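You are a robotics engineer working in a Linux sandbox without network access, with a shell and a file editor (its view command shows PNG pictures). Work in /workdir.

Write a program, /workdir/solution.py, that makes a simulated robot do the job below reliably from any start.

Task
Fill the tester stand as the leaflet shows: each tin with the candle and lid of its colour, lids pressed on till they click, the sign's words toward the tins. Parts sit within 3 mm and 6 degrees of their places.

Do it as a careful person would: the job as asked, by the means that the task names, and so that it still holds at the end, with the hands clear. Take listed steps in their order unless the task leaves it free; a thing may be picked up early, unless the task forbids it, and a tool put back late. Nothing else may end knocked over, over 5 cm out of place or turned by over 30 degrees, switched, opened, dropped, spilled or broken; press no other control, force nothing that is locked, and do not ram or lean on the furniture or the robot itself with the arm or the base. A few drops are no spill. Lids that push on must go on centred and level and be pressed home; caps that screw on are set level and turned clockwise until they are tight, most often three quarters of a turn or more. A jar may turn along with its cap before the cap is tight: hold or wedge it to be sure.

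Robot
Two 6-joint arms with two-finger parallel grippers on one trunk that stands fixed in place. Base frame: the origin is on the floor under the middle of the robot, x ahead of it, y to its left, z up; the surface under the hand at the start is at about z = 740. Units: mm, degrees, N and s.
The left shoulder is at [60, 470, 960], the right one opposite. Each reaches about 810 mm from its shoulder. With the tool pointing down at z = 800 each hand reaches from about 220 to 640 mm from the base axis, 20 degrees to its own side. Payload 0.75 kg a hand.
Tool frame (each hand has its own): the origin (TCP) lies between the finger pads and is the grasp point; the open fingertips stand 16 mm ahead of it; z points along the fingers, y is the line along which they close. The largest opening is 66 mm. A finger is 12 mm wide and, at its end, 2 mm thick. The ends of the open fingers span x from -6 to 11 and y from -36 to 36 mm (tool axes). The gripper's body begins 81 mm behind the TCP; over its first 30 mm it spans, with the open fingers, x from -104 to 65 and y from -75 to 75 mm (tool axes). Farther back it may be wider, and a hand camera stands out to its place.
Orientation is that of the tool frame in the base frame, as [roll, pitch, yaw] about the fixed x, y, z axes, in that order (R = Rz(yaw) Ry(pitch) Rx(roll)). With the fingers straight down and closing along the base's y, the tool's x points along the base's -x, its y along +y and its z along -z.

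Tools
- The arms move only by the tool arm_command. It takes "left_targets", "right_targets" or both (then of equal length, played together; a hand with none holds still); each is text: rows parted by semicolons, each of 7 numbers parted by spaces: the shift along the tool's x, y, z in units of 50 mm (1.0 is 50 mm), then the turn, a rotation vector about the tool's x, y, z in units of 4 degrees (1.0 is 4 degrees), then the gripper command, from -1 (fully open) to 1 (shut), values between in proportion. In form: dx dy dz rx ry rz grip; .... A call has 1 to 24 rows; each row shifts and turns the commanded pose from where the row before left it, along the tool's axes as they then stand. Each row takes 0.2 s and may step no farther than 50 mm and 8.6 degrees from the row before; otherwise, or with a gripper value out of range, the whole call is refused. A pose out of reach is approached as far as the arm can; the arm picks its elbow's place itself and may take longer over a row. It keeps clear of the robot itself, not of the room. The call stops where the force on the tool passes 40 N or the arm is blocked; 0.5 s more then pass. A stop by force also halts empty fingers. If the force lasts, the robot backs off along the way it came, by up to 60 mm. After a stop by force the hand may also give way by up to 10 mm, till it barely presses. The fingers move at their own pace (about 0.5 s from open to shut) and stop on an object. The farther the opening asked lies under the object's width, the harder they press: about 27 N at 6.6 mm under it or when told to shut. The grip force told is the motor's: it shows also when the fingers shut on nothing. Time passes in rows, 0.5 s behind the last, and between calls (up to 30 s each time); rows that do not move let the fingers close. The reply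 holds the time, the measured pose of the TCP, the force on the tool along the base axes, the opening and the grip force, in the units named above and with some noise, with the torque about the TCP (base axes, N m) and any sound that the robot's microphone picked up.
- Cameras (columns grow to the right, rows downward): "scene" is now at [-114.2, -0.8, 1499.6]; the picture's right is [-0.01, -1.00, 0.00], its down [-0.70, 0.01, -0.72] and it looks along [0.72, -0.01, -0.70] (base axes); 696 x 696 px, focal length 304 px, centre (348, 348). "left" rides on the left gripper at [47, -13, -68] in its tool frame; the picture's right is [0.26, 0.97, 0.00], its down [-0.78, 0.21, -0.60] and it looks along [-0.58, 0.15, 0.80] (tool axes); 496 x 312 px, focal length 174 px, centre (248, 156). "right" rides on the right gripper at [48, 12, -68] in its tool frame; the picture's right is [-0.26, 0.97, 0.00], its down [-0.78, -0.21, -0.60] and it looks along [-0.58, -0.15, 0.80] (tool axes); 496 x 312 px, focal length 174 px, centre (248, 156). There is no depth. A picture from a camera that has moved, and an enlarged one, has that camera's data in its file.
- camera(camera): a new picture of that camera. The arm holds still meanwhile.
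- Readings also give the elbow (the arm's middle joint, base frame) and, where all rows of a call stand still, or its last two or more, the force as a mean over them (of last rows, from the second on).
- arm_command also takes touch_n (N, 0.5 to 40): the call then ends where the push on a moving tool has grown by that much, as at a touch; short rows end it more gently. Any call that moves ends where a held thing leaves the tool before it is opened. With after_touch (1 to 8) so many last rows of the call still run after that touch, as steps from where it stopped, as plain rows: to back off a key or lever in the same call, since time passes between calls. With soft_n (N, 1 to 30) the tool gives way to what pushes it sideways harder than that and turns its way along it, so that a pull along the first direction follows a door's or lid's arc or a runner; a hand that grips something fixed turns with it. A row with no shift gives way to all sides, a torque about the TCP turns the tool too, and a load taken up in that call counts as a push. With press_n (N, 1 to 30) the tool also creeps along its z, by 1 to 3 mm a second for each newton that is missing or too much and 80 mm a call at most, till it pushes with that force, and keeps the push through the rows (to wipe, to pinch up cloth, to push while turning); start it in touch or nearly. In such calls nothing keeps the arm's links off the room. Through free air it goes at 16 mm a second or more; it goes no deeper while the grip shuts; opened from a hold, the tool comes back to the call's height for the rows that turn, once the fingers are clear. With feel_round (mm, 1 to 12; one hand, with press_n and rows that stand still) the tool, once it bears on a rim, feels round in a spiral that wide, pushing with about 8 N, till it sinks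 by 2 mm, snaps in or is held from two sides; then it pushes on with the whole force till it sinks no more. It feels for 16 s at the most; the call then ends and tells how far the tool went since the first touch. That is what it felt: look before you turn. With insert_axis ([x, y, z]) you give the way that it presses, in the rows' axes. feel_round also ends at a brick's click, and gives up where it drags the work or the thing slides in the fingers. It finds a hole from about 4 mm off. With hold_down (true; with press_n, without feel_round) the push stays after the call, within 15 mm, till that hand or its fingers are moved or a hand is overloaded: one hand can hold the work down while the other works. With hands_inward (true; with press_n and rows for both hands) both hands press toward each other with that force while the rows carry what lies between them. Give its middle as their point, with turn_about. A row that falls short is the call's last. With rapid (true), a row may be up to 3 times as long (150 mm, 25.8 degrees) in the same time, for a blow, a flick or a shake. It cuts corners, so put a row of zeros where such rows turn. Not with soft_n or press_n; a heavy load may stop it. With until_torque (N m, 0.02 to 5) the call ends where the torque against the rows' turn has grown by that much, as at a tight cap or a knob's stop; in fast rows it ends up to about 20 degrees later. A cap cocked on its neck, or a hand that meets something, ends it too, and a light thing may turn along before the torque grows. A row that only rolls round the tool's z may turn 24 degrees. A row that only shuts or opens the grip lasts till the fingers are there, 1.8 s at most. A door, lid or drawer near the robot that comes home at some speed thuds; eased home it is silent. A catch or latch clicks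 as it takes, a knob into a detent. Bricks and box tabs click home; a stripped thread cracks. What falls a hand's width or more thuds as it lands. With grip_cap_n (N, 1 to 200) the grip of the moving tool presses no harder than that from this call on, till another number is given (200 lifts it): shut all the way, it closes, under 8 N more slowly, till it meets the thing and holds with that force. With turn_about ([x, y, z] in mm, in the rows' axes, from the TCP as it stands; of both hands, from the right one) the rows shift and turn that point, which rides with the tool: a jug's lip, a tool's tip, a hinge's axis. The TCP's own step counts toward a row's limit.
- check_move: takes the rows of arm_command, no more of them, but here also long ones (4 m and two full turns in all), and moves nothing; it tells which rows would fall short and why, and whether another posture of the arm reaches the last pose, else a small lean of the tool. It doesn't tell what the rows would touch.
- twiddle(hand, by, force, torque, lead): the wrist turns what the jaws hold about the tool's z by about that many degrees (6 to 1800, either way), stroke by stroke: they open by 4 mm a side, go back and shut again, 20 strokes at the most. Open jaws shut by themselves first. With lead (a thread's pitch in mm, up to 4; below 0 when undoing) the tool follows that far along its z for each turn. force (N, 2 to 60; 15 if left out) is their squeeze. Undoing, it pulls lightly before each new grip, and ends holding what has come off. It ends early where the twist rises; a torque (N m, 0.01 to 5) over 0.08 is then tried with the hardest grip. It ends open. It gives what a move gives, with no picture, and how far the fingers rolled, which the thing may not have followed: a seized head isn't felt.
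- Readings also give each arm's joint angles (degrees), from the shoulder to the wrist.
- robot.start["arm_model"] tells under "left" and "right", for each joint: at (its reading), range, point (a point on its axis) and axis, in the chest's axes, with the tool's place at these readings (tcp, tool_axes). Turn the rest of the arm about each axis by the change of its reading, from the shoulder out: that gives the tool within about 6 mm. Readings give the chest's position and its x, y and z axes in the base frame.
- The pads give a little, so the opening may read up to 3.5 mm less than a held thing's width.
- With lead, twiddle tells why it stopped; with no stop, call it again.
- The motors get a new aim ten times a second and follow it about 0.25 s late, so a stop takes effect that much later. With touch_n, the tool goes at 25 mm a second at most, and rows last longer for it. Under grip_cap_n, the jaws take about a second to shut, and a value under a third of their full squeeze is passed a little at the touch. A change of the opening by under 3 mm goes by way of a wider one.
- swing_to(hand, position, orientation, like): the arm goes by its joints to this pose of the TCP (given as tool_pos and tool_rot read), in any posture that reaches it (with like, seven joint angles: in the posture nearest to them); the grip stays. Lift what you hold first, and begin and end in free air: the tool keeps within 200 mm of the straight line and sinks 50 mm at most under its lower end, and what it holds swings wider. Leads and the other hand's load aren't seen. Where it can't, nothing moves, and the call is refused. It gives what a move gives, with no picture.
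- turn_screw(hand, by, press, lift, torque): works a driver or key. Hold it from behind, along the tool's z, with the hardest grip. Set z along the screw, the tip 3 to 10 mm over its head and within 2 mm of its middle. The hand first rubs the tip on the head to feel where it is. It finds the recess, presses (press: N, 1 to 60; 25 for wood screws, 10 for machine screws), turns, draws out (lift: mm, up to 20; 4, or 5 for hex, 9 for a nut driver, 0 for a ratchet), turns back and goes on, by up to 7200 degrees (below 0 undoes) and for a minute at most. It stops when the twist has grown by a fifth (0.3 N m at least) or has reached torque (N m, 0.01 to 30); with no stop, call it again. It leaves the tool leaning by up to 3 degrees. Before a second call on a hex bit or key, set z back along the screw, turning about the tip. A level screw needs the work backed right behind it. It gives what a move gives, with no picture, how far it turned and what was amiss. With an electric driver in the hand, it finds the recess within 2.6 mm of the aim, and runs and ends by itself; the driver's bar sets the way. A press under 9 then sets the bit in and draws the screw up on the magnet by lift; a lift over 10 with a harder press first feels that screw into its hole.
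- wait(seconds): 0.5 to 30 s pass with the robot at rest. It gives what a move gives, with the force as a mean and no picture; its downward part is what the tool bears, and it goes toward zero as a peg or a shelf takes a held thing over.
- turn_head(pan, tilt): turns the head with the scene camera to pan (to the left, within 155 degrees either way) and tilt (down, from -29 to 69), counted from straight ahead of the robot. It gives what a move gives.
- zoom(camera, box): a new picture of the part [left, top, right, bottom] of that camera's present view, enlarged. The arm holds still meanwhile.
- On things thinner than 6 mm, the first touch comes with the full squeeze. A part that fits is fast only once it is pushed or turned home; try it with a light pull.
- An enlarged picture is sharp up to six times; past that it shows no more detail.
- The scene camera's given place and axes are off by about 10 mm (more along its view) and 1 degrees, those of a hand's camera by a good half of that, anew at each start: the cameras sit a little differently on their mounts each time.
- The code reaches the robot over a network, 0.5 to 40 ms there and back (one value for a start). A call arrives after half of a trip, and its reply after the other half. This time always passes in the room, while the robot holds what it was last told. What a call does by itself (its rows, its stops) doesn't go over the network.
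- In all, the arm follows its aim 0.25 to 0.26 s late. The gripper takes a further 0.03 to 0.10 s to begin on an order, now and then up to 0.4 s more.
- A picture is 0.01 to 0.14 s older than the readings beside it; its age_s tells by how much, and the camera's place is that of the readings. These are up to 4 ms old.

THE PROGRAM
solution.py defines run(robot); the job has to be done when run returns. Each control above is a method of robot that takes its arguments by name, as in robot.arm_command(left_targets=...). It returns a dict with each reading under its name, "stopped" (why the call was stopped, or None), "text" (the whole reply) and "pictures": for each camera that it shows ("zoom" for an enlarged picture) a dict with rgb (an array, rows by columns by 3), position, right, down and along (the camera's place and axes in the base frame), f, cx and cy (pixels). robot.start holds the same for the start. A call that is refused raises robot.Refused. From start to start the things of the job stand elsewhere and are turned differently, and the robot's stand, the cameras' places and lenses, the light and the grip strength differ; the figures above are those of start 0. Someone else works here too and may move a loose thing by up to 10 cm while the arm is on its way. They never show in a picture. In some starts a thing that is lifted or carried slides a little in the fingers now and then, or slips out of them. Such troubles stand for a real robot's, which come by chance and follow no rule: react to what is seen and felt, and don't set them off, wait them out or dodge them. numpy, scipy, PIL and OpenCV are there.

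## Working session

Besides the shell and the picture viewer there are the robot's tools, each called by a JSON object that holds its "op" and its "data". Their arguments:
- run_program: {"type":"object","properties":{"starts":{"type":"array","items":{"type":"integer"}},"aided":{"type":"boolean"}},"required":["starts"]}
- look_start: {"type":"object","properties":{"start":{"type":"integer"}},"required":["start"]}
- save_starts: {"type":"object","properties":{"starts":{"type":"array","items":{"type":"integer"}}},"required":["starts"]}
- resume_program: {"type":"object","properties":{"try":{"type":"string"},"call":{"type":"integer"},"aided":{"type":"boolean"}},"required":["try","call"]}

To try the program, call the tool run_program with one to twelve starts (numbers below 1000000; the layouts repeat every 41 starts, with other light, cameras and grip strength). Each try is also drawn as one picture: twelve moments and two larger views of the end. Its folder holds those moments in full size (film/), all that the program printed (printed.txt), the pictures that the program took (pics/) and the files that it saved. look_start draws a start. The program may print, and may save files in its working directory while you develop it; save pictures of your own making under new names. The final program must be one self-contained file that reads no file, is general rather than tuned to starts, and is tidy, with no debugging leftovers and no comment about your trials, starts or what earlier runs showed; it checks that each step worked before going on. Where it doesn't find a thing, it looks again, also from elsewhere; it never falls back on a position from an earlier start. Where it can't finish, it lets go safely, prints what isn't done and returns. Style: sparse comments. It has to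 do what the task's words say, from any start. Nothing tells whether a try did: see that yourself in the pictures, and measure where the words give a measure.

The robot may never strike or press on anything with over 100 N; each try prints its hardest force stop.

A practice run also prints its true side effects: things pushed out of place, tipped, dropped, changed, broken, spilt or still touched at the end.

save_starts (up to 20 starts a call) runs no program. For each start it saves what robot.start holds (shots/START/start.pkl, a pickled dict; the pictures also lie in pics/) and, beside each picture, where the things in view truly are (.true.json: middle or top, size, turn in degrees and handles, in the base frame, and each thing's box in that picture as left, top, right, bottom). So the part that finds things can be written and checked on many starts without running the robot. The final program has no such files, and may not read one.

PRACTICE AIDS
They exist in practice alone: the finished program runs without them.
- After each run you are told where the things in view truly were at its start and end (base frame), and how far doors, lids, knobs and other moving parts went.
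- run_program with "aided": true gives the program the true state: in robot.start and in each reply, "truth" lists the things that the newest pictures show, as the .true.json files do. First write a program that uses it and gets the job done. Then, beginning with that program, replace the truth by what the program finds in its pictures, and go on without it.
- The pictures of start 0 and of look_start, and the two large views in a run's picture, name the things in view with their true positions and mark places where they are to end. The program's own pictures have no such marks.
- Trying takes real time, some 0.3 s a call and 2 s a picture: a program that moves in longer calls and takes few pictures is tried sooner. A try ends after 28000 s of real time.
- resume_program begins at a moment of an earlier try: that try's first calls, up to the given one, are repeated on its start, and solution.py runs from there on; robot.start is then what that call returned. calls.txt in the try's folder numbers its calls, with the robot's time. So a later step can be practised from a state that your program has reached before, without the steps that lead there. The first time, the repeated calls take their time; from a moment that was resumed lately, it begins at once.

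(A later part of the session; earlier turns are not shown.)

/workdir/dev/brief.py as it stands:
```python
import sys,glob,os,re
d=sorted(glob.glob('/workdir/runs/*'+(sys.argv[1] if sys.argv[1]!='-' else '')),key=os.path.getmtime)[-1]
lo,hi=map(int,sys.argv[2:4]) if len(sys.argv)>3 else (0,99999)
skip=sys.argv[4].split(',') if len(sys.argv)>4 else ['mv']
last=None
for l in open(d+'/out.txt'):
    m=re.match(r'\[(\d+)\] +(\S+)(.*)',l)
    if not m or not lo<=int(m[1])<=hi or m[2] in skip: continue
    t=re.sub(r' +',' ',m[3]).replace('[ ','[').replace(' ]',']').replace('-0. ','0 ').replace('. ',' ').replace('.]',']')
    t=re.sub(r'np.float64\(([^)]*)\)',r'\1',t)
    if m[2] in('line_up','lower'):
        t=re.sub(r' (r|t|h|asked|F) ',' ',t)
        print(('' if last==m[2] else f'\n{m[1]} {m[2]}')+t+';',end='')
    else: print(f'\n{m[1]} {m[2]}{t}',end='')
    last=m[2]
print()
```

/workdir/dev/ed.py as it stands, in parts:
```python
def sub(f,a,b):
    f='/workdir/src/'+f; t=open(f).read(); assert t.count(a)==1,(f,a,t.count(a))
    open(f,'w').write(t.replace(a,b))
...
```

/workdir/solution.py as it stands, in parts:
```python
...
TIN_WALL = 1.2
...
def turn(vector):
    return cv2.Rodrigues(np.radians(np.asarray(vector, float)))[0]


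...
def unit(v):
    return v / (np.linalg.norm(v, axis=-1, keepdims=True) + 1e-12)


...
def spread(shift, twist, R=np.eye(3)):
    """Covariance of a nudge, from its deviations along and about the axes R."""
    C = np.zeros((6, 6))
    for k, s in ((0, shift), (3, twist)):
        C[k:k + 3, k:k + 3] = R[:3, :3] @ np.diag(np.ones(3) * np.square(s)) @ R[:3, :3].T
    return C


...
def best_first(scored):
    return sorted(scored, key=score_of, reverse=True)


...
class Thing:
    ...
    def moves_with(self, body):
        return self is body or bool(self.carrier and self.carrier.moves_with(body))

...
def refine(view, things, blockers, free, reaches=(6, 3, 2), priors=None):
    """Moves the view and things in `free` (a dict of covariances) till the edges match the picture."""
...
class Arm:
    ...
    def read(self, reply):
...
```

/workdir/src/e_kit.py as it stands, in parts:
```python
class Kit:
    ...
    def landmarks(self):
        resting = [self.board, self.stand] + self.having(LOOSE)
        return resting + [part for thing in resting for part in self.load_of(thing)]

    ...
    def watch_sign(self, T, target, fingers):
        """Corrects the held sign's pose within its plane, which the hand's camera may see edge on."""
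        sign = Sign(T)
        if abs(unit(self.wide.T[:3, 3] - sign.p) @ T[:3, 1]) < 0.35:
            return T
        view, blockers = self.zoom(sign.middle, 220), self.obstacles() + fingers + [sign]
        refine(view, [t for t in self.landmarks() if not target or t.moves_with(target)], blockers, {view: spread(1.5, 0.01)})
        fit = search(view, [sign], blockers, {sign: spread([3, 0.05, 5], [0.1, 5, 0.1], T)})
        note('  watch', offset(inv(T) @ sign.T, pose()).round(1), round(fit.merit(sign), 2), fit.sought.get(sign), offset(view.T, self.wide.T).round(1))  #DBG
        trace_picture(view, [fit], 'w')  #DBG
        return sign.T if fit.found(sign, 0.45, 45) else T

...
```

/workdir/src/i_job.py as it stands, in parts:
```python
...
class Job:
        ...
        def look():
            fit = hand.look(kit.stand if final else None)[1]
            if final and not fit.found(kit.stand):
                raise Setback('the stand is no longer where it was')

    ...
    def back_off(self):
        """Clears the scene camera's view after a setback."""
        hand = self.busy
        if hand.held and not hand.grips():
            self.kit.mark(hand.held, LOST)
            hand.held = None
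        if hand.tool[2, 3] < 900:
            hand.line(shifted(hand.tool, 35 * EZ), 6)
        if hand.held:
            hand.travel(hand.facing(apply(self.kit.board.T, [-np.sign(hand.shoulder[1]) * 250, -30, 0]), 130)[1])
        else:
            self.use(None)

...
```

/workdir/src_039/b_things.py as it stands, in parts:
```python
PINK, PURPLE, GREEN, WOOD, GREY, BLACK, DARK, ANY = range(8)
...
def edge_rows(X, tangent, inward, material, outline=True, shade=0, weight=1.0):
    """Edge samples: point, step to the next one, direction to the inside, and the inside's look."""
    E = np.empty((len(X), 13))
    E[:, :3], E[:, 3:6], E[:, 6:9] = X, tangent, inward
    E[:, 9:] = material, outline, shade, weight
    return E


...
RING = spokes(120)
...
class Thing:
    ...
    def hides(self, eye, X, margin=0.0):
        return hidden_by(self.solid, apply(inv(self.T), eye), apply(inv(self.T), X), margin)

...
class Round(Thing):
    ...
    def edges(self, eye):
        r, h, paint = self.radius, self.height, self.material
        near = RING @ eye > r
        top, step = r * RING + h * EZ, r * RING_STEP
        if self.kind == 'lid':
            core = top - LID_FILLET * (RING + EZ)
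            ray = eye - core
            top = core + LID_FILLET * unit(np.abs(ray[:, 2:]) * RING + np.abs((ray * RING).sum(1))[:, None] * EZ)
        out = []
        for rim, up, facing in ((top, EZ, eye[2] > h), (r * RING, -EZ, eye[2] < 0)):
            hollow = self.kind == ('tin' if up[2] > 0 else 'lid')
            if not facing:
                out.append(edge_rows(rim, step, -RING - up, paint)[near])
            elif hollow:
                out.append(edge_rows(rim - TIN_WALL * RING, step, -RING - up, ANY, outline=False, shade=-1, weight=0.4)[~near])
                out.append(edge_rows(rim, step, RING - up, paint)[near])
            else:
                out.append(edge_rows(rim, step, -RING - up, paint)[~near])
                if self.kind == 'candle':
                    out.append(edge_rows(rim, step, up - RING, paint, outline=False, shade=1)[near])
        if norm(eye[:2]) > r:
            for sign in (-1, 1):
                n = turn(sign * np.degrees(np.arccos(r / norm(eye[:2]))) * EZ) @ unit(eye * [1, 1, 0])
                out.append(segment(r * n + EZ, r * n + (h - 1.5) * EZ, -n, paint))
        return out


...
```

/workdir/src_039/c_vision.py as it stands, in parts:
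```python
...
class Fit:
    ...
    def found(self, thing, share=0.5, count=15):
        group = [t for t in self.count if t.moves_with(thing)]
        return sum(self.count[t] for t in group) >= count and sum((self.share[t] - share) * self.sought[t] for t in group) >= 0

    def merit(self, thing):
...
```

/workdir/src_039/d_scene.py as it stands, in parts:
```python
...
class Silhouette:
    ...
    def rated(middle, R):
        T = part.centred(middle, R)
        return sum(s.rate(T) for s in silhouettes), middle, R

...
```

{"op": "run_program", "data": {"starts": [102,82,143,19], "aided": true}}

```text
start 102: the program ran to its end; ended at 113 s after 90 calls; force stops 0; side effects: none; picture: runs/042_start102/film.png
truly, at the start (base frame, mm): tester stand middle [550.0, -8.0, 761.0], turned 21.0 degrees; pink tester tin middle [657.0, 158.0, 764.0], turned 179.0 degrees; pink tester candle middle [625.0, 287.0, 764.0], turned 33.0 degrees; purple tester tin middle [361.0, 218.0, 763.0], turned 131.0 degrees; purple tester candle middle [495.0, 456.0, 755.0], turned -120.0 degrees; green tester tin middle [525.0, 263.0, 767.0], turned 103.0 degrees; green tester candle middle [336.0, 59.0, 755.0], turned -175.0 degrees; scent sign middle [465.0, -138.0, 786.0], turned -90.0 degrees; pink tester lid middle [469.0, -211.0, 755.0], turned -178.0 degrees; purple tester lid middle [536.0, 132.0, 755.0], turned -140.0 degrees; green tester lid middle [516.0, -366.0, 746.0], turned -150.0 degrees; grey kit board middle [515.0, 30.0, 752.0], turned -90.0 degrees
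truly, at the end (base frame, mm): tester stand middle [551.0, -8.0, 761.0], turned 21.0 degrees; pink tester tin middle [657.0, 158.0, 764.0], turned 179.0 degrees; pink tester candle middle [625.0, 287.0, 764.0], turned 33.0 degrees; purple tester tin middle [361.0, 218.0, 763.0], turned 131.0 degrees; purple tester candle middle [495.0, 456.0, 755.0], turned -120.0 degrees; green tester tin middle [525.0, 263.0, 767.0], turned 103.0 degrees; green tester candle middle [336.0, 59.0, 755.0], turned -175.0 degrees; scent sign middle [538.0, 26.0, 794.0], turned 21.0 degrees; pink tester lid middle [469.0, -211.0, 755.0], turned -178.0 degrees; purple tester lid middle [536.0, 132.0, 755.0], turned -140.0 degrees; green tester lid middle [516.0, -366.0, 746.0], turned -150.0 degrees; brown shipping carton left bottom flap middle [390.0, -660.0, 749.0], turned to 0.0 degrees (shut 90.0, open 0.0); brown shipping carton front bottom flap middle [386.0, -695.0, 742.0], turned to 0.0 degrees (shut 90.0, open 0.0); brown shipping carton left wall middle [480.0, -660.0, 749.0], turned to 2.0 degrees (shut 90.0, open 0.0); brown shipping carton middle [480.0, -695.0, 742.0], turned -90.0 degrees; purple t-shirt middle [565.0, 702.0, 773.0], its own corners (two of the hem, then the upper outer ends) [[539.0, 658.0, 775.0], [530.0, 681.0, 741.0], [572.0, 742.0, 741.0], [590.0, 585.0, 751.0]], the middle of its top edge [628.0, 695.0, 742.0], 18% lying open
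truly, parts that move: brown shipping carton left bottom flap turns from 90 (shut) to 0 (open) degrees: 0 at the start, 0 to 0 on the way, 0 at the end; brown shipping carton front bottom flap turns from 90 (shut) to 0 (open) degrees: 0 at the start, 0 to 0 on the way, 0 at the end; brown shipping carton left wall turns from 90 (shut) to 0 (open) degrees: 2 at the start, 2 to 2 on the way, 2 at the end; brown shipping carton left top flap turns from 90 (shut) to 0 (open) degrees: 0 at the start, 0 to 0 on the way, 0 at the end
Not in place: pink tin, purple tin, green tin, pink candle, purple candle, green candle, pink lid, purple lid, green lid

start 82: the program ran to its end; ended at 60 s after 52 calls; force stops 0; side effects: none; picture: runs/042_start82/film.png
truly, at the start (base frame, mm): tester stand middle [540.0, -70.0, 761.0], turned -90.0 degrees; pink tester tin middle [573.0, 108.0, 767.0], turned 111.0 degrees; pink tester candle middle [408.0, 17.0, 764.0], turned -32.0 degrees; purple tester tin middle [362.0, -82.0, 763.0], turned -15.0 degrees; purple tester candle middle [550.0, 195.0, 764.0], turned -101.0 degrees; green tester tin middle [446.0, 189.0, 767.0], turned 72.0 degrees; green tester candle middle [444.0, -95.0, 764.0], turned 9.0 degrees; scent sign middle [465.0, -238.0, 786.0], turned -90.0 degrees; pink tester lid middle [388.0, -218.0, 755.0], turned 96.0 degrees; purple tester lid middle [643.0, -244.0, 755.0], turned 69.0 degrees; green tester lid middle [623.0, -404.0, 751.0], turned 121.0 degrees; grey kit board middle [515.0, -70.0, 752.0], turned -90.0 degrees
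truly, at the end (base frame, mm): tester stand middle [540.0, -70.0, 761.0], turned -90.0 degrees; pink tester tin middle [573.0, 108.0, 767.0], turned 111.0 degrees; pink tester candle middle [408.0, 17.0, 764.0], turned -32.0 degrees; purple tester tin middle [362.0, -82.0, 763.0], turned -15.0 degrees; purple tester candle middle [550.0, 195.0, 764.0], turned -101.0 degrees; green tester tin middle [446.0, 189.0, 767.0], turned 71.0 degrees; green tester candle middle [444.0, -95.0, 764.0], turned 8.0 degrees; scent sign middle [576.0, -69.0, 794.0], turned -90.0 degrees; pink tester lid middle [388.0, -218.0, 755.0], turned 96.0 degrees; purple tester lid middle [643.0, -244.0, 755.0], turned 69.0 degrees; green tester lid middle [623.0, -404.0, 751.0], turned 121.0 degrees; brown shipping carton left bottom flap middle [390.0, -760.0, 749.0], turned to 0.0 degrees (shut 90.0, open 0.0); purple t-shirt middle [565.0, 602.0, 773.0], its own corners (two of the hem, then the upper outer ends) [[539.0, 558.0, 775.0], [530.0, 581.0, 741.0], [572.0, 642.0, 741.0], [590.0, 485.0, 751.0]], the middle of its top edge [628.0, 595.0, 742.0], 18% lying open; brown shipping carton front bottom flap middle [386.0, -795.0, 742.0], turned to 0.0 degrees (shut 90.0, open 0.0); brown shipping carton left wall middle [480.0, -760.0, 749.0], turned to 2.0 degrees (shut 90.0, open 0.0); brown shipping carton middle [480.0, -795.0, 742.0], turned -90.0 degrees
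truly, parts that move: brown shipping carton left bottom flap turns from 90 (shut) to 0 (open) degrees: 0 at the start, 0 to 0 on the way, 0 at the end; brown shipping carton front bottom flap turns from 90 (shut) to 0 (open) degrees: 0 at the start, 0 to 0 on the way, 0 at the end; brown shipping carton left wall turns from 90 (shut) to 0 (open) degrees: 2 at the start, 2 to 2 on the way, 2 at the end
Not in place: pink tin, purple tin, green tin, pink candle, purple candle, green candle, pink lid, purple lid, green lid

start 143: the program ran to its end; ended at 103 s after 85 calls; force stops 0; side effects: none; picture: runs/042_start143/film.png
truly, at the start (base frame, mm): tester stand middle [550.0, -8.0, 761.0], turned 21.0 degrees; pink tester tin middle [657.0, 159.0, 764.0], turned 179.0 degrees; pink tester candle middle [625.0, 287.0, 764.0], turned 33.0 degrees; purple tester tin middle [361.0, 218.0, 763.0], turned 131.0 degrees; purple tester candle middle [495.0, 456.0, 755.0], turned -120.0 degrees; green tester tin middle [525.0, 263.0, 767.0], turned 103.0 degrees; green tester candle middle [336.0, 59.0, 755.0], turned -175.0 degrees; scent sign middle [465.0, -138.0, 786.0], turned -90.0 degrees; pink tester lid middle [469.0, -211.0, 755.0], turned -178.0 degrees; purple tester lid middle [536.0, 132.0, 755.0], turned -140.0 degrees; green tester lid middle [516.0, -366.0, 746.0], turned -150.0 degrees; grey kit board middle [515.0, 30.0, 752.0], turned -90.0 degrees
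truly, at the end (base frame, mm): tester stand middle [551.0, -7.0, 761.0], turned 21.0 degrees; pink tester tin middle [657.0, 159.0, 764.0], turned 179.0 degrees; pink tester candle middle [625.0, 287.0, 764.0], turned 33.0 degrees; purple tester tin middle [361.0, 218.0, 763.0], turned 131.0 degrees; purple tester candle middle [495.0, 456.0, 755.0], turned -120.0 degrees; green tester tin middle [525.0, 263.0, 767.0], turned 103.0 degrees; green tester candle middle [336.0, 59.0, 755.0], turned -175.0 degrees; scent sign middle [538.0, 27.0, 794.0], turned 22.0 degrees; pink tester lid middle [469.0, -211.0, 755.0], turned -178.0 degrees; purple tester lid middle [536.0, 132.0, 755.0], turned -140.0 degrees; green tester lid middle [516.0, -366.0, 746.0], turned -150.0 degrees; brown shipping carton left bottom flap middle [390.0, -660.0, 749.0], turned to 0.0 degrees (shut 90.0, open 0.0); brown shipping carton front bottom flap middle [386.0, -695.0, 742.0], turned to 0.0 degrees (shut 90.0, open 0.0); brown shipping carton left wall middle [480.0, -660.0, 749.0], turned to 2.0 degrees (shut 90.0, open 0.0); brown shipping carton middle [480.0, -695.0, 742.0], turned -90.0 degrees; purple t-shirt middle [565.0, 702.0, 773.0], its own corners (two of the hem, then the upper outer ends) [[539.0, 658.0, 775.0], [530.0, 681.0, 741.0], [572.0, 742.0, 741.0], [589.0, 585.0, 751.0]], the middle of its top edge [628.0, 696.0, 742.0], 18% lying open
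truly, parts that move: brown shipping carton left bottom flap turns from 90 (shut) to 0 (open) degrees: 0 at the start, 0 to 0 on the way, 0 at the end; brown shipping carton front bottom flap turns from 90 (shut) to 0 (open) degrees: 0 at the start, 0 to 0 on the way, 0 at the end; brown shipping carton left wall turns from 90 (shut) to 0 (open) degrees: 2 at the start, 2 to 2 on the way, 2 at the end
Not in place: pink tin, purple tin, green tin, pink candle, purple candle, green candle, pink lid, purple lid, green lid

start 19: the program ran to its end; ended at 60 s after 52 calls; force stops 0; side effects: none; picture: runs/042_start19/film.png
truly, at the start (base frame, mm): tester stand middle [490.0, -20.0, 761.0], turned -90.0 degrees; pink tester tin middle [590.0, 133.0, 767.0], turned 17.0 degrees; pink tester candle middle [327.0, 267.0, 762.0], turned -174.0 degrees; purple tester tin middle [460.0, 199.0, 767.0], turned -24.0 degrees; purple tester candle middle [506.0, 388.0, 755.0], turned -149.0 degrees; green tester tin middle [339.0, 151.0, 767.0], turned -89.0 degrees; green tester candle middle [295.0, 68.0, 755.0], turned -136.0 degrees; scent sign middle [415.0, -188.0, 786.0], turned -90.0 degrees; pink tester lid middle [367.0, -310.0, 755.0], turned -99.0 degrees; purple tester lid middle [371.0, -31.0, 755.0], turned 37.0 degrees; green tester lid middle [338.0, -192.0, 755.0], turned 121.0 degrees; grey kit board middle [465.0, -20.0, 752.0], turned -90.0 degrees
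truly, at the end (base frame, mm): tester stand middle [490.0, -20.0, 761.0], turned -90.0 degrees; pink tester tin middle [590.0, 133.0, 767.0], turned 17.0 degrees; pink tester candle middle [327.0, 267.0, 762.0], turned -174.0 degrees; purple tester tin middle [460.0, 199.0, 767.0], turned -24.0 degrees; purple tester candle middle [506.0, 388.0, 755.0], turned -149.0 degrees; green tester tin middle [339.0, 151.0, 767.0], turned -89.0 degrees; green tester candle middle [295.0, 68.0, 755.0], turned -136.0 degrees; scent sign middle [526.0, -20.0, 794.0], turned -90.0 degrees; pink tester lid middle [367.0, -310.0, 755.0], turned -99.0 degrees; purple tester lid middle [371.0, -31.0, 755.0], turned 37.0 degrees; green tester lid middle [338.0, -192.0, 755.0], turned 121.0 degrees; brown shipping carton left bottom flap middle [340.0, -710.0, 749.0], turned to 0.0 degrees (shut 90.0, open 0.0); brown shipping carton front bottom flap middle [336.0, -745.0, 742.0], turned to 0.0 degrees (shut 90.0, open 0.0); purple t-shirt middle [515.0, 652.0, 773.0], its own corners (two of the hem, then the upper outer ends) [[489.0, 608.0, 775.0], [480.0, 631.0, 741.0], [522.0, 692.0, 741.0], [540.0, 535.0, 751.0]], the middle of its top edge [578.0, 645.0, 742.0], 18% lying open; brown shipping carton left wall middle [430.0, -710.0, 749.0], turned to 2.0 degrees (shut 90.0, open 0.0); brown shipping carton middle [430.0, -745.0, 742.0], turned -90.0 degrees
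truly, parts that move: brown shipping carton left bottom flap turns from 90 (shut) to 0 (open) degrees: 0 at the start, 0 to 0 on the way, 0 at the end; brown shipping carton front bottom flap turns from 90 (shut) to 0 (open) degrees: 0 at the start, 0 to 0 on the way, 0 at the end; brown shipping carton left wall turns from 90 (shut) to 0 (open) degrees: 2 at the start, 2 to 2 on the way, 2 at the end
Not in place: pink tin, purple tin, green tin, pink candle, purple candle, green candle, pink lid, purple lid, green lid
```

```bash
cd /workdir/dev; for s in 102 82 143 19; do echo == $s; python3 brief.py 042_start$s 20 110 survey,like,line_up,askew,inspect,mv,look,'!!',gripped | cut -c1-130; done; python3 brief.py 039_start67 0 30 mv | cut -c1-220
```

```text
== 102

27 held [-0.2 0.1 -0.2 -0.1 0.5 -0.1] [0.78, 0.81, 0.75]
28 watch [0.3 0 1.1 0.1 0.2 0] 0.88 85 [-0.1 0.1 0.1 0 0 0]
28 PUT sign False
31 held [0 0 0 0 0 0] [0.76, 0.76, 0.72]
32 watch [-1.9 0 -3.5 0 0 0] 0.93 75 [-0.2 0.1 0.1 0 0 0]
34 held [0.9 0.1 -3.3 -0.2 -0.2 0.2] [0.39, 0.61, 0.68, 0.57]
35 watch [-1.2 0 -2.1 0 -0.1 0] 0.92 76 [-0.1 0.1 0.1 0 0 0]
41 lower 0.6 0.1 13.0 12.1 2.2; 1.3 -0.7 12.7 8.6 7.3;
45 felt [1.05 -0.68 0] 0.17346856773862385
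45 lowered 0.2 
48 PICK sign right 40
63 held [-0.3 0.1 -0.1 -0.1 -0.1 0.3] [0.9, 0.94, 0.91]
64 watch [-0.4 0 0.9 -0.2 0.3 0] 0.92 96 [0.1 0.1 -0.1 0 0 0]
64 PUT sign True
67 held [0.4 0 -0.1 0 -0.4 0.1] [0.76, 0.87, 0.87]
69 held [0 0 -0.1 0 -0.1 0] [0.89, 0.94, 0.91]
74 lower -0.4 0.1 13.2 13.6 0.9; 1.1 0.0 12.7 9.7 2.5; 0.6 -0.1 10.4 6.2 2.0; 0.7 -0.0 3.2 2.7 2.2; 1.0 -0.3 1.6 -0.8 3.4; 1.9 0.1
80 lowered 1.5 
84 CHECK sign True [0.6 -0.1 0]
== 82

26 held [-0.5 -0.2 -0.1 0.1 0.6 -0.4] [0.77, 0.94, 0.9]
27 watch [-1.1 0 1.2 0.1 1.4 0] 0.71 103 [0.1 0 -0.1 0 0 -0]
27 PUT sign True
29 held [0.4 -0.1 -0.2 0.1 -0.1 -0.6] [0.8, 0.88, 0.87]
30 watch [4.3 0 -4 0 -4.8 -0] 0.62 106 [0.2 -0.9 -0.7 0 0 -0]
32 held [-0.2 0.2 -0.1 0 0 0.7] [0.86, 0.95, 0.9]
33 watch [0.4 0 0.1 0 -0.3 0] 0.43 107 [0.3 -0.7 -0.7 0 0 -0]
38 lower 0.5 1.2 11.5 10.1 0.5; -0.3 0.1 7.6 6.6 -0.8; 0.1 1.1 4.0 3.1 1.4; 0.6 1.0 0.8 -0.4 4.1; 0.9 0.8 0.7 -3.9 3.2;
43 lowered 0.7 
47 CHECK sign True [0.3 -0.1 0]
== 143

27 held [0.2 0.1 -0.1 0 0.3 -0.6] [0.91, 0.93, 0.89]
28 watch [0.4 0 0.4 0 -0.3 -0] 0.95 76 [-0.1 0.2 -0.1 0 0 -0]
28 PUT sign False
31 held [0.3 -0.1 0 0.1 0.2 -0] [0.88, 0.93, 0.89]
32 watch [-0.7 0 0.8 0 -0.4 0] 0.83 88 [0 0.1 -0.2 0 0 -0]
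34 held [-0.5 0 0 0.1 0.2 -0] [0.54, 0.94, 0.91]
35 watch [-0.5 0 0.6 -0.1 0 0] 0.9 86 [-0.1 0.1 -0.2 0 0 -0]
41 lower 0.4 0.3 13.0 11.3 1.1; -0.1 -0.2 8.7 7.8 1.0; 0.2 -0.1 5.1 4.3 1.3; -0.0 0.4 1.9 0.8 1.8; 1.4 -0.6 1.4 -2.7 14.8;
46 lowered 1.4 
49 PICK sign right 40
62 held [-0.5 -0.1 -0.1 -0.1 0.2 0] [0.8, 0.96, 0.91]
63 watch [-0.7 0 1 -0.2 0.5 0] 0.86 98 [0.1 0.1 -0.2 0 0 -0]
63 PUT sign True
66 held [0.3 0.2 -0.1 -0.1 -0.6 0.1] [0.86, 0.95, 0.91]
68 held [0 0 -0.1 0 -0.1 -0] [0.89, 0.94, 0.89]
71 lower 0.9 -0.3 12.6 11.8 2.7; 1.6 -0.2 12.8 8.3 3.6;
75 felt [1.1 0.13 -0] 1.3313261896987072
75 lowered 1.3 
79 CHECK sign True [0.5 0 0]
== 19

26 held [-0.6 0.1 0 -0.1 -0.1 0.3] [0.77, 0.93, 0.89]
27 watch [-0.1 0 0.9 0.2 -0.2 0] 0.84 93 [0 0 0.1 0 0 -0]
27 PUT sign True
29 held [0 -0.3 -0.1 0 0.3 -0.7] [0.67, 0.87, 0.86]
30 watch [4.2 0 -4.3 0 -3.5 0] 0.91 93 [-0.1 -1 -0.6 0 0 -0]
32 held [-0.6 0.3 0 -0.1 0.1 0.6] [0.66, 0.93, 0.89]
33 watch [0.4 0 0.2 0.1 0 0] 0.85 94 [-0.1 -0.9 -0.6 0 0 -0]
36 lower -0.6 1.1 13.1 13.0 1.5; -0.3 0.1 9.4 9.5 1.7; -0.2 0.2 6.3 5.9 2.6; -0.1 -0.0 2.9 2.4 2.5; 0.3 0.3 0.6 -1.1 4.5; 0.9 0.5 
42 lowered 0.7 
46 CHECK sign True [0.1 -0.1 0]

4 find_stand [0.91, 0.91, 0.91, 0.91, 0.53]
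4 found green candle 0.95 [288 176 752] 0
4 found purple candle 0.93 [390 128 761] 0
4 found sign 0.93 [405 -195 786] 0
4 face sign 0.95 1.26
4 found pink lid 0.86 [546 -190 755] 0
4 found green lid 0.81 [566 -359 751] 12
4 found green tin 0.79 [296 321 758] 0
4 found pink candle 0.79 [525 188 761] 0
4 found pink tin 0.78 [409 335 758] 0
4 found purple lid 0.68 [312 -51 752] 11
5 survey board:0.98/258(0.1) stand:1.00/208(0.0) pink tin:0.80/55(0.1) green tin:0.86/61(0.1) pink candle:0.98/41(0.0) purple candle:0.98/48(0.0) green candle:0.98/52(0.0) pink lid:0.97/31(0.1) purple lid:0.82/40(0.2) gr
5 like 0.96 0.93 0.83 0.95 0.95 0.89 0.94 0.92 0.93
5 SCOUT purple tin
11 mount [5.45 -8.02 -1.77 -0.46 -0.27 -0.12] 1.0
11 mount [5.35 -8.22 -1.25 -0.53 -0.32 -0.23] 1.0
11 look l [-1.5 4.7 1.5 1.5 1.9 3.4] 473 0.93
11 look l [-1.3 -2.5 -1.1 0 0 -0.8] 524 0.92
11 look l [1 -2.9 -0.1 -0.6 0.5 0.4] 452 0.93
13 look l [1.6 1.1 0.6 0.2 -0.1 -0] 327 0.82 stand [0.4 -1.6 0 0 0 0.1] 314 1.0
13 inspect purple tin [0 0 0 0 0 0] [0.01, -0.07, -0.22] z 761.0 tilt 0.0
13 CHECK purple tin False [0 0 0]
15 look l [0 0 0 0 0 -0] 0 0.0
15 relook l [0 0 0 0 0 -0] 0 0.0
15 TUMBLED purple tin 0.26 [559 544 765] 50
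17 look l [-0.7 0.6 1.6 -0.1 -0.2 -0.1] 366 0.92
17 TUMBLED purple tin 0.48 [315 37 764] 16
17 PICK purple tin left 24
19 look l [-0.5 -0.7 0.1 0.2 0.1 -0.1] 215 0.91 purple tin [-1.1 0.3 -0.4 1.4 0.9 0] 108 0.82
19 inspect purple tin [0.1 -0.1 -0.2 -0.1 -0.5 -0] [0.83, 0.71] z 745.9 tilt 15.6
21 look l [-0.1 0.3 -0.5 0.1 0 0] 189 0.92 purple tin [-0.1 -0.1 0.2 -0.1 -0.6 0] 123 0.88
21 inspect purple tin [0 0 0 0 0 -0] [0.85, 0.77] z 746.1 tilt 16.2
21 line_up 0.4 0.1 6.0; -0.4 -0.2 -0.3; -0.4 -0.2 18.4; 0.3 -0.2 11.6; 0.6 0.0 5.3; -1.0 -0.1 -1.2;
26 look l [-0.2 -0.1 -0.4 0 0 0.1] 155 0.88 purple tin [-0.2 0.1 0.2 0.6 0 0] 128 0.87
26 inspect purple tin [0 0 0 0 0 0] [0.85, 0.76] z 746.4 tilt 16.2
27 gripped 50.4 [-0.47 0 -1.45]
29 held [-0.4 0.2 -0.3 0.1 -0.3 -0.4] [0.71, 0.9, 0.85]
29 look l [0 0 -0.3 0.1 0 -0.1] 56 0.98
29 PUT purple tin True
```

```bash
cd /workdir/dev; python3 - <<'E'
from ed import *
sub('i_job.py','''[-np.sign(hand.shoulder[1]) * 250, -30, 0]), 130)[1])
''','''[-np.sign(hand.shoulder[1]) * 250, -30, 0]), 130)[1])
            hand.look()
''')
sub('e_kit.py','''        refine(view, [t for t in self.landmarks() if not target or t.moves_with(target)], blockers, {view: spread(1.5, 0.01)})
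''','''        things = [t for t in self.landmarks() if not target or t.moves_with(target)]
        refine(view, things, blockers, {view: spread(1.5, 0.01)})
''')
E
python3 build.py final; python3 -m pyflakes ../solution.py; awk 'length>125{print FILENAME": "FNR": "length}' ../solution.py; grep -v '#DBG' ../src/d_scene.py
```

```text
1869 lines
../solution.py: 276: 127
../solution.py: 512: 127
../solution.py: 821: 130
../solution.py: 844: 126
# The face's normal and distance from the middle, the radius of its marks and their least contrast.
MARKED_FACES = {'sign': (-EY, 2, 20, 0.45), 'candle': (EZ, 12, 5, 0.08), 'lid': (-EZ, 6, 25, 0.14)}


def plan_view(view, mask, z, step):
    """A grid on the plane at height z, and the mask's values there."""
    x, y = np.meshgrid(np.arange(150, 1000, step), np.arange(-750, 750, step), indexing='ij')
    X = np.dstack([x, y, np.full(x.shape, z)])
    u = view.project(X)
    plan = sample(mask.astype(np.float32), u)
    plan[~view.contains(u)] = 0
    return X, plan


def correlate(image, kernel):
    return cv2.filter2D(image, -1, kernel.astype(np.float32), borderType=cv2.BORDER_CONSTANT)


def edge_field(image):
    """Edge directions as the cosine and sine of twice their angle, fading where there is no edge."""
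    gx, gy = np.gradient(np.atleast_3d(image).astype(np.float32), axis=(0, 1))
    strength = (gx * gx + gy * gy).sum(2) + 100
    return [cv2.GaussianBlur(f.sum(2) / strength, (0, 0), 0.8) for f in (gx * gx - gy * gy, 2 * gx * gy)]


def blobs(mask, least):
    count, labels, stats, _ = cv2.connectedComponentsWithStats(mask.astype(np.uint8))
    return [np.argwhere(labels == k)[:, ::-1] for k in range(1, count) if stats[k, cv2.CC_STAT_AREA] >= least]


def guess_board(view, step=8):
    X, plan = plan_view(view, view.masks[GREY] * (view.value > 80), BOARD_Z, step)
    grid = step * np.dstack(np.mgrid[-45:46, -45:46])
    found = []
    for yaw in range(-120, -59, 2):
        R = turn(yaw * EZ)
        outside = (np.abs(grid @ R[:2, :2]) - BOARD_HALF).max(-1)
        inner, outer = outside < 0, (outside > step) & (outside < 3 * step)
        score = correlate(plan, inner / inner.sum() - outer / outer.sum())
        found.append((score.max(), pose(X.reshape(-1, 3)[score.argmax()], R)))
    return Board(best_first(found)[0][1])


def find_board(view):
    """Finds the board and corrects the view's pose by it."""
    board, given = guess_board(view), view.T
    refine(view, [board], [], {board: spread([20, 20, 0.01], [0.01, 0.01, 3])}, (12, 8))
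    fit = refine(view, [board], [], {view: spread([8, 8, 16], 1.0, view.T)}, (12, 8, 4, 2, 2))
    if not fit.found(board, 0.4):
        raise Setback('the kit board is not in sight')
    back = nudged(view.T, offset(given, view.T) * [1, 1, 0, 0, 0, 1]) @ inv(view.T)
    board.T, view.T = back @ board.T, back @ view.T
    return board


def stand_guesses(view, board, step=3):
    X, plan = plan_view(view, view.image, BOARD_Z + STAND_TOP - 1, step)
    field = edge_field(plan)
    near = (np.abs(apply(inv(board.T), X)[..., :2]) < BOARD_HALF + 60).all(-1)
    grid = step * np.dstack(np.mgrid[-42:43, -42:43])
    found = []
    for yaw in range(0, 360, 4):
        R = turn(yaw * EZ)
        local = grid @ R[:2, :2]
        depth = np.min([(STAND_HALF - np.abs(local)).min(-1), (np.abs(local - [0, SLOT_Y]) - SLOT_HALF).max(-1)]
                       + [norm(local - p) - POCKET_RADIUS for p in POCKETS.values()], 0)
        score = near * sum(map(correlate, field, edge_field(30 * np.clip(depth / step, -1, 1))))
        found.append((score.max(), pose(X.reshape(-1, 3)[score.argmax()] - (STAND_TOP - 1) * EZ, R)))
    return [T for _, T in best_first(found)[:5]]


def find_stand(view, board, stand, load=(), blockers=()):
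    """Sets the pose of the stand, which may already carry some parts."""
    things, before = [stand, *load], stand.T
    blockers = [*blockers, *things]
    guesses = stand_guesses(view, board)
    if load:
        guesses += rough_poses(view, things, things, stand, spread([50, 50, 0.1], [0.1, 0.1, 20]), 4000)
    results = []
    for stand.T in guesses:
        for reaches in ((8, 6, 4, 3), (5, 3, 2)):
            fit = refine(view, things, blockers, {stand: spread([6, 6, 0.5], [1, 1, 3])}, reaches)
        results.append((fit.total() / (sum(fit.sought.values()) + 20), stand.T))
    share, stand.T = best_first(results)[0]
    if share < 0.45:
        stand.T = before
        raise Setback('the stand is not in sight')
    if not may_tip(board, stand):
        stand.T = pose([*stand.p[:2], BOARD_Z], align(stand.axis, EZ) @ stand.T[:3, :3])


def find_leaflet(view, board):
    """The leaflet as a wall behind the board, if there is one."""
    X, pale = plan_view(view, (view.sat < 0.29) & (view.value > 150), TABLE_Z, 3)
    Y = apply(inv(board.T), X)
    pale = (pale > 0.5) & (Y[..., 1] > BOARD_HALF[1] + 5) & (Y[..., 1] < BOARD_HALF[1] + 280) & (abs(Y[..., 0]) < 420)
    patch = max(blobs(pale, 1500), key=len, default=None)
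    if patch is None:
        return None
    hull = cv2.approxPolyDP(cv2.convexHull(X[patch[:, 1], patch[:, 0], :2].astype(np.float32)), 8, True)[:, 0]
    sides = [(a, b) for a, b in zip(hull, np.roll(hull, 1, 0)) if abs(a[1] - b[1]) > 200]
    if not sides:
        return None
    a, b = min(sides, key=lambda s: s[0][0] + s[1][0])
    yaw, half = -np.degrees(np.arctan((a[0] - b[0]) / (a[1] - b[1]))), norm(a - b) / 2
    solid = box_solid([0, -half, 0], [200, half, 270])
    solid[3, :3] = turn(12 * EY) @ -EX
    return Block(pose([*(a + b) / 2, TABLE_Z], turn(yaw * EZ)), solid)


def past_edge(board, p):
    """How far a point lies outside the board, and which way that is."""
    local = apply(inv(board.T), p)[:2]
    beyond = np.abs(local) - BOARD_HALF
    way = np.sign(local) * (unit(beyond) if beyond.min() > 0 else beyond == beyond.max())
    return norm(beyond) if beyond.min() > 0 else beyond.max(), board.T[:3, :2] @ way


def may_tip(board, stand):
    return max(past_edge(board, p)[0] for p in apply(stand.T, list(itertools.product(*zip(*stand.corners))))) > 38


def resting_poses(part, board):
    """How the part may lie with its middle about where it is now, as poses with their covariances."""
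    middle, on_side = part.middle, abs(part.axis[2]) < 0.5
    out, way = past_edge(board, middle)
    rise = part.lying_rise if on_side else part.height / 2 + HOLDER_FLOOR * (part.kind == 'sign')
    R = align(part.axis, part.axis * ([1, 1, 0] if on_side else EZ)) @ part.T[:3, :3]
    if part.kind == 'sign' and on_side:
        R = align(R[:, 1], R[:, 1] * EZ) @ R
    spin = 15 if on_side or part.kind == 'sign' else 0.1
    poses = [(part.centred([*middle[:2], z + rise], R), spread([4, 4, 0.005], [0.005, 0.005, spin]))
             for z, fits in ((BOARD_Z, out < 5), (TABLE_Z, out > part.radius - 6)) if fits]
    if -8 < out < part.radius + 4:
        tilt = np.arcsin((BOARD_Z - TABLE_Z) / min(part.radius + out - 0.2 * rise, 2 * part.radius))
        z = TABLE_Z + part.radius * np.sin(tilt) + rise * np.cos(tilt)
        tipped = turn(np.degrees(tilt) * np.cross(EZ, way)) @ R
        poses.append((part.centred([*middle[:2], z], tipped), spread([4, 4, 0.7], [3, 3, spin])))
    return poses


def window(view, part, margin):
    """Pixels round the part, and points behind it on their rays."""
    distance = norm(part.middle - view.T[:3, 3])
    n = int((np.hypot(part.radius, part.height / 2) + margin) * view.f / distance * 1.15)
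    u = np.dstack(np.mgrid[-n:n + 1, -n:n + 1][::-1]) + np.round(view.project(part.middle))
    return u, view.T[:3, 3] + view.rays(u).reshape(-1, 3) * (distance + 100)


def paint_mask(view, part):
    """Where the view has the part's colour; the sign's words count as black."""
    kernel = np.ones((int(3.3 * view.f / (view.T[2, 3] - TABLE_Z)) * 2 + 1,) * 2)
    if part.kind == 'sign':
        return cv2.morphologyEx(view.masks[DARK], cv2.MORPH_CLOSE, kernel, iterations=2)
    pure = cv2.medianBlur(view.pure[part.material].astype(np.uint8), 3)
    return view.masks[part.material] * cv2.dilate(pure, kernel, iterations=2)


def likeness(view, part, mask, blockers):
    """The overlap, from 0 to 1, of the mask with what the part would show there."""
    u, X = window(view, part, 8)
    eye = view.T[:3, 3]
    near = part.hides(eye, X, 6.0)
    X, seen = X[near], sample(mask, u).ravel()[near] > 0.5
    drawn = part.painted(eye, X)
    shows = drawn | ~part.hides(eye, X)
    for b in blockers:
        shows &= ~b.hides(eye, X - (100 + part.radius) * unit(X - eye))
    return (drawn & seen & shows).sum() / max(((drawn | seen) & shows).sum(), 0.25 * drawn.sum(), 1)


def stray_paint(view, part, board, others):
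    """The part's colour where nothing known accounts for it: as a mask, and as patches of a likely size."""
    eye, mask = view.T[:3, 3], paint_mask(view, part)
    pixels = np.argwhere(mask > 0)[:, ::-1]
    X = view.on_plane(pixels, TABLE_Z)
    known = (view.rays(pixels)[:, 2] > 0) | (np.abs(apply(inv(board.T), X)[:, :2]) > BOARD_HALF + 260).any(1)
    for t in others:
        if t.material in (part.material, ANY):
            known |= t.hides(eye, X, 1.0)
        elif t.kind == 'block':
            known |= t.hides(eye, X - 45 * unit(X - eye))
    mask[pixels[known, 1], pixels[known, 0]] = 0
    areas = [(len(patch) * (norm(view.on_plane(patch.mean(0), BOARD_Z + 20) - eye) / view.f) ** 2, patch)
             for patch in blobs(mask, 15)]
    return mask, [patch for area, patch in best_first(areas) if 120 < area < 12000]


def standing_poses(view, part, board, others):
    """Poses at which the view may show the part standing free, with a merit from 0 to 1 for each."""
    eye, found = view.T[:3, 3], []
    mask, patches = stray_paint(view, part, board, others)
    for patch in patches:
        middle = view.on_plane(patch.mean(0), BOARD_Z + part.height / 2)
        part.T = part.centred(middle, board.T)
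        u, X = window(view, part, 6)
        drawn = part.painted(eye, X)
        kernel = (0.9 * drawn + 0.7 * part.hides(eye, X) - 0.6 * part.hides(eye, X, 4.0)) / max(drawn.sum(), 1)
        lo, hi = np.maximum(patch.min(0) - len(u), 0), patch.max(0) + len(u)
        score = correlate(mask[lo[1]:hi[1], lo[0]:hi[0]], kernel.reshape(u.shape[:2]))
        peaks = np.argwhere((score > 0.15) & (score == cv2.dilate(score, np.ones((len(u) // 2,) * 2))))
        guesses = [(score[y, x], lo + [x, y]) for y, x in peaks if norm(patch - lo - [x, y]).min() < len(u) / 3]
        for _, pixel in best_first(guesses)[:2]:
            part.T = part.centred(view.on_plane(pixel, middle[2] - 3), board.T)
            for part.T, cov in resting_poses(part, board):
                part.T = rest = shifted(part.T, view.on_plane(pixel, part.middle[2]) - part.middle)
                for reaches in ((5, 4), (3, 2)):
                    fit = refine(view, [part], others + [holder_under(part)] * (part.kind == 'sign'), {part: cov}, reaches)
                free = all(t.distance(apply(part.T, part.points + 5 * EZ)).min() > -4 for t in others if t.kind == 'stand')
                if free and fit.found(part, 0.3, 8):
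                    rests = np.exp(-(angle(part.axis, rest[:3, 2]) / 15) ** 2)
                    found.append((rests * fit.share[part] * likeness(view, part, mask, others), part.T))
    return found


class Silhouette:
    """Rates poses near the part's present one by how well it would cover its stray paint in a view."""

    def __init__(self, view, part, board, others):
        self.view, self.part, self.eye = view, part, view.T[:3, 3]
        u, X = window(view, part, 45)
        hidden = np.mean([np.any([b.hides(self.eye, X - back * unit(X - self.eye)) for b in others], 0) for back in (85, 125)], 0)
        against = (1 - sample(paint_mask(view, part), u)) * (1 - hidden.reshape(u.shape[:2]))
        gain = (sample(stray_paint(view, part, board, others)[0], u) - against) * view.contains(u) / len(u) ** 2
        self.corner, self.gain = u[0, 0], gain.astype(np.float32)

    def enclosed(self, u):
        return np.vdot(self.gain, cv2.fillConvexPoly(np.zeros_like(self.gain), cv2.convexHull(u), 1))

    def rate(self, T):
        X = apply(T, self.part.points)
        u = (self.view.project(X) - self.corner).round().astype(np.int32)
        open_to_view = self.part.kind == 'tin' and (self.eye - X[-1]) @ T[:3, 2] > 0
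        return self.enclosed(u) - (self.enclosed(u[len(u) // 2:]) if open_to_view else 0)


def tumbled_poses(part, silhouettes):
    """Poses of any attitude near the part's present one that suit the silhouettes."""
    random = np.random.default_rng(0)

    def rated(middle, R):
        T = part.centred(middle, R)
        return sum(s.rate(T) for s in silhouettes), middle, R

    starts = [rated(random.normal(part.middle, 14), R) for R in Rotation.from_quat(random.normal(size=(1500, 4))).as_matrix()]
    poses = []
    for best in best_first(starts)[:10]:
        for size in np.geomspace(5, 0.6, 400):
            best = best_first([best, rated(random.normal(best[1], size), turn(random.normal(0, 3 * size, 3)) @ best[2])])[0]
        poses.append(part.centred(*best[1:]))
    return poses


def match_face(view, part, blockers):
    """Turns the part over if need be. Its outline is the same either way, but the sign's words,
    a candle's wick and a lid's hollow show on one face only."""
    normal, depth, radius, contrast = MARKED_FACES[part.kind]
    eye, centre = view.T[:3, 3], pose(part.middle, part.T)
    facing = np.sign(apply(inv(centre), eye) @ normal) * normal
    disc = np.vstack([radius * share ** 0.5 * RING for share in np.linspace(0, 1, 20)]) @ align(EZ, abs(normal)).T
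    X = apply(centre, disc + depth * facing)
    shows = view.contains(view.project(X)) & ~np.any([b.hides(eye, X, 1.5) for b in blockers], 0)
    if shows.mean() < 0.6 or angle(eye - X[0], centre[:3, :3] @ facing) > 72:
        return
    detail = sample(cv2.morphologyEx(np.log(view.image.sum(2) + 60), cv2.MORPH_GRADIENT, None), view.project(X[shows]))
    marked = np.percentile(detail, 90) > contrast
    R = turn(180 * (EZ if normal[1] else EX) * (marked != (facing @ normal > 0)))
    if normal[1] and marked and np.cov(detail, disc[shows, 2])[0, 1] < 0:
        R = R @ turn(180 * EY)
    part.T = part.centred(part.middle, centre[:3, :3] @ R)
python3.13: No module named pyflakes
```

```bash
cd /workdir/dev; python3 - <<'E'
from ed import *
sub('b_things.py','''                out.append(edge_rows(rim - TIN_WALL * RING, step, -RING - up, ANY, outline=False, shade=-1, weight=0.4)[~near])
''','''                inner = rim - TIN_WALL * RING
                out.append(edge_rows(inner, step, -RING - up, ANY, outline=False, shade=-1, weight=0.4)[~near])
''')
sub('c_vision.py','''        return sum(self.count[t] for t in group) >= count and sum((self.share[t] - share) * self.sought[t] for t in group) >= 0
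''','''        surplus = sum((self.share[t] - share) * self.sought[t] for t in group)
        return surplus >= 0 and sum(self.count[t] for t in group) >= count
''')
sub('d_scene.py','''        hidden = np.mean([np.any([b.hides(self.eye, X - back * unit(X - self.eye)) for b in others], 0) for back in (85, 125)], 0)
''','''        rays = unit(X - self.eye)
        hidden = np.mean([np.any([b.hides(self.eye, X - back * rays) for b in others], 0) for back in (85, 125)], 0)
''')
sub('d_scene.py','''    starts = [rated(random.normal(part.middle, 14), R) for R in Rotation.from_quat(random.normal(size=(1500, 4))).as_matrix()]
''','''    attitudes = Rotation.from_quat(random.normal(size=(1500, 4))).as_matrix()
    starts = [rated(random.normal(part.middle, 14), R) for R in attitudes]
''')
sub('d_scene.py','''            best = best_first([best, rated(random.normal(best[1], size), turn(random.normal(0, 3 * size, 3)) @ best[2])])[0]
''','''            nearby = rated(random.normal(best[1], size), turn(random.normal(0, 3 * size, 3)) @ best[2])
            best = best_first([best, nearby])[0]
''')
E
python3 build.py final; python3 - <<'E'
import ast,re,collections,symtable,builtins
src=open('/workdir/solution.py').read(); tree=ast.parse(src)
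words=collections.Counter(re.findall(r'[A-Za-z_]\w*',src))
for n in ast.walk(tree):
    if isinstance(n,(ast.FunctionDef,ast.ClassDef)) and words[n.name]<2: print('unused def',n.name)
    if isinstance(n,ast.FunctionDef):
        st={x.id for x in ast.walk(n) if isinstance(x,ast.Name) and isinstance(x.ctx,ast.Store)}|{a.arg for a in n.args.args}
        ld={x.id for x in ast.walk(n) if isinstance(x,ast.Name) and isinstance(x.ctx,ast.Load)}
        if st-ld-{'_','self'}: print('unused in',n.name,st-ld-{'_','self'})
st={x.attr for x in ast.walk(tree) if isinstance(x,ast.Attribute) and isinstance(x.ctx,ast.Store)}
ld={x.attr for x in ast.walk(tree) if isinstance(x,ast.Attribute) and isinstance(x.ctx,ast.Load)}
print('attrs',st-ld); print([w for w in words if w.isupper() and len(w)>2 and words[w]<2])
g={}; exec(src,g)
def walk(t):
    for s in t.get_symbols():
        if s.is_global() and s.get_name() not in g and not hasattr(builtins,s.get_name()): print('undefined',s.get_name(),t.get_name())
    for c in t.get_children(): walk(c)
walk(symtable.symtable(src,'s','exec'))
E
grep -n '#' ../solution.py; grep -n 'open(\|print(\|truth' ../solution.py; awk 'length>120{print FNR": "length}' ../solution.py | tr '\n' ' '; python3 build.py
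```

```text
1874 lines
unused def run
unused in edges {'eye'}
unused in edges {'eye'}
unused in edges {'eye'}
attrs set()
['INTER_LINEAR', 'BORDER_REPLICATE', 'COLOR_RGB2HSV', 'BORDER_CONSTANT', 'CC_STAT_AREA', 'MORPH_CLOSE', 'MORPH_GRADIENT', 'THRESH_OTSU']
undefined i top
undefined c top
undefined lo top
undefined hi top
16:COLOURS = ('pink', 'purple', 'green')  # left to right on the leaflet, slot at the back
17:SIZES = {'tin': (26.0, 36.0), 'candle': (23.5, 24.0), 'lid': (28.5, 12.0)}  # radius, height
34:PINCH = np.array([4.1, 0.0, 15.0])  # where the toed-in fingertips meet, in the tool frame
401:WARM_HUES = ((318, 376), (245, 374), (56, 175))  # light from the wood tints the parts' sides
422:        red = np.maximum(red, 1.4 * green * (red > 250) * (blue > green + 6))  # restores overexposed pink
602:# The face's normal and distance from the middle, the radius of its marks and their least contrast.
1090:        self.errors = np.zeros(15)  # of the joints, the shoulder's place and the tool's seat
1236:TRUNK_EDGE = (183.0, 850.0)  # the robot keeps its hands out of the room behind this x and under this z
1663:            part.T = from_above  # between the fingers it shows too little of itself
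1795:            print(f'Setback: {trouble}')
1869:        print(f'Nothing is done: {trouble}')
1873:        print('Not in place:', ', '.join(part.name for part in missing))
809: 123 810: 123 1099: 121 1624: 124 1987 lines
```

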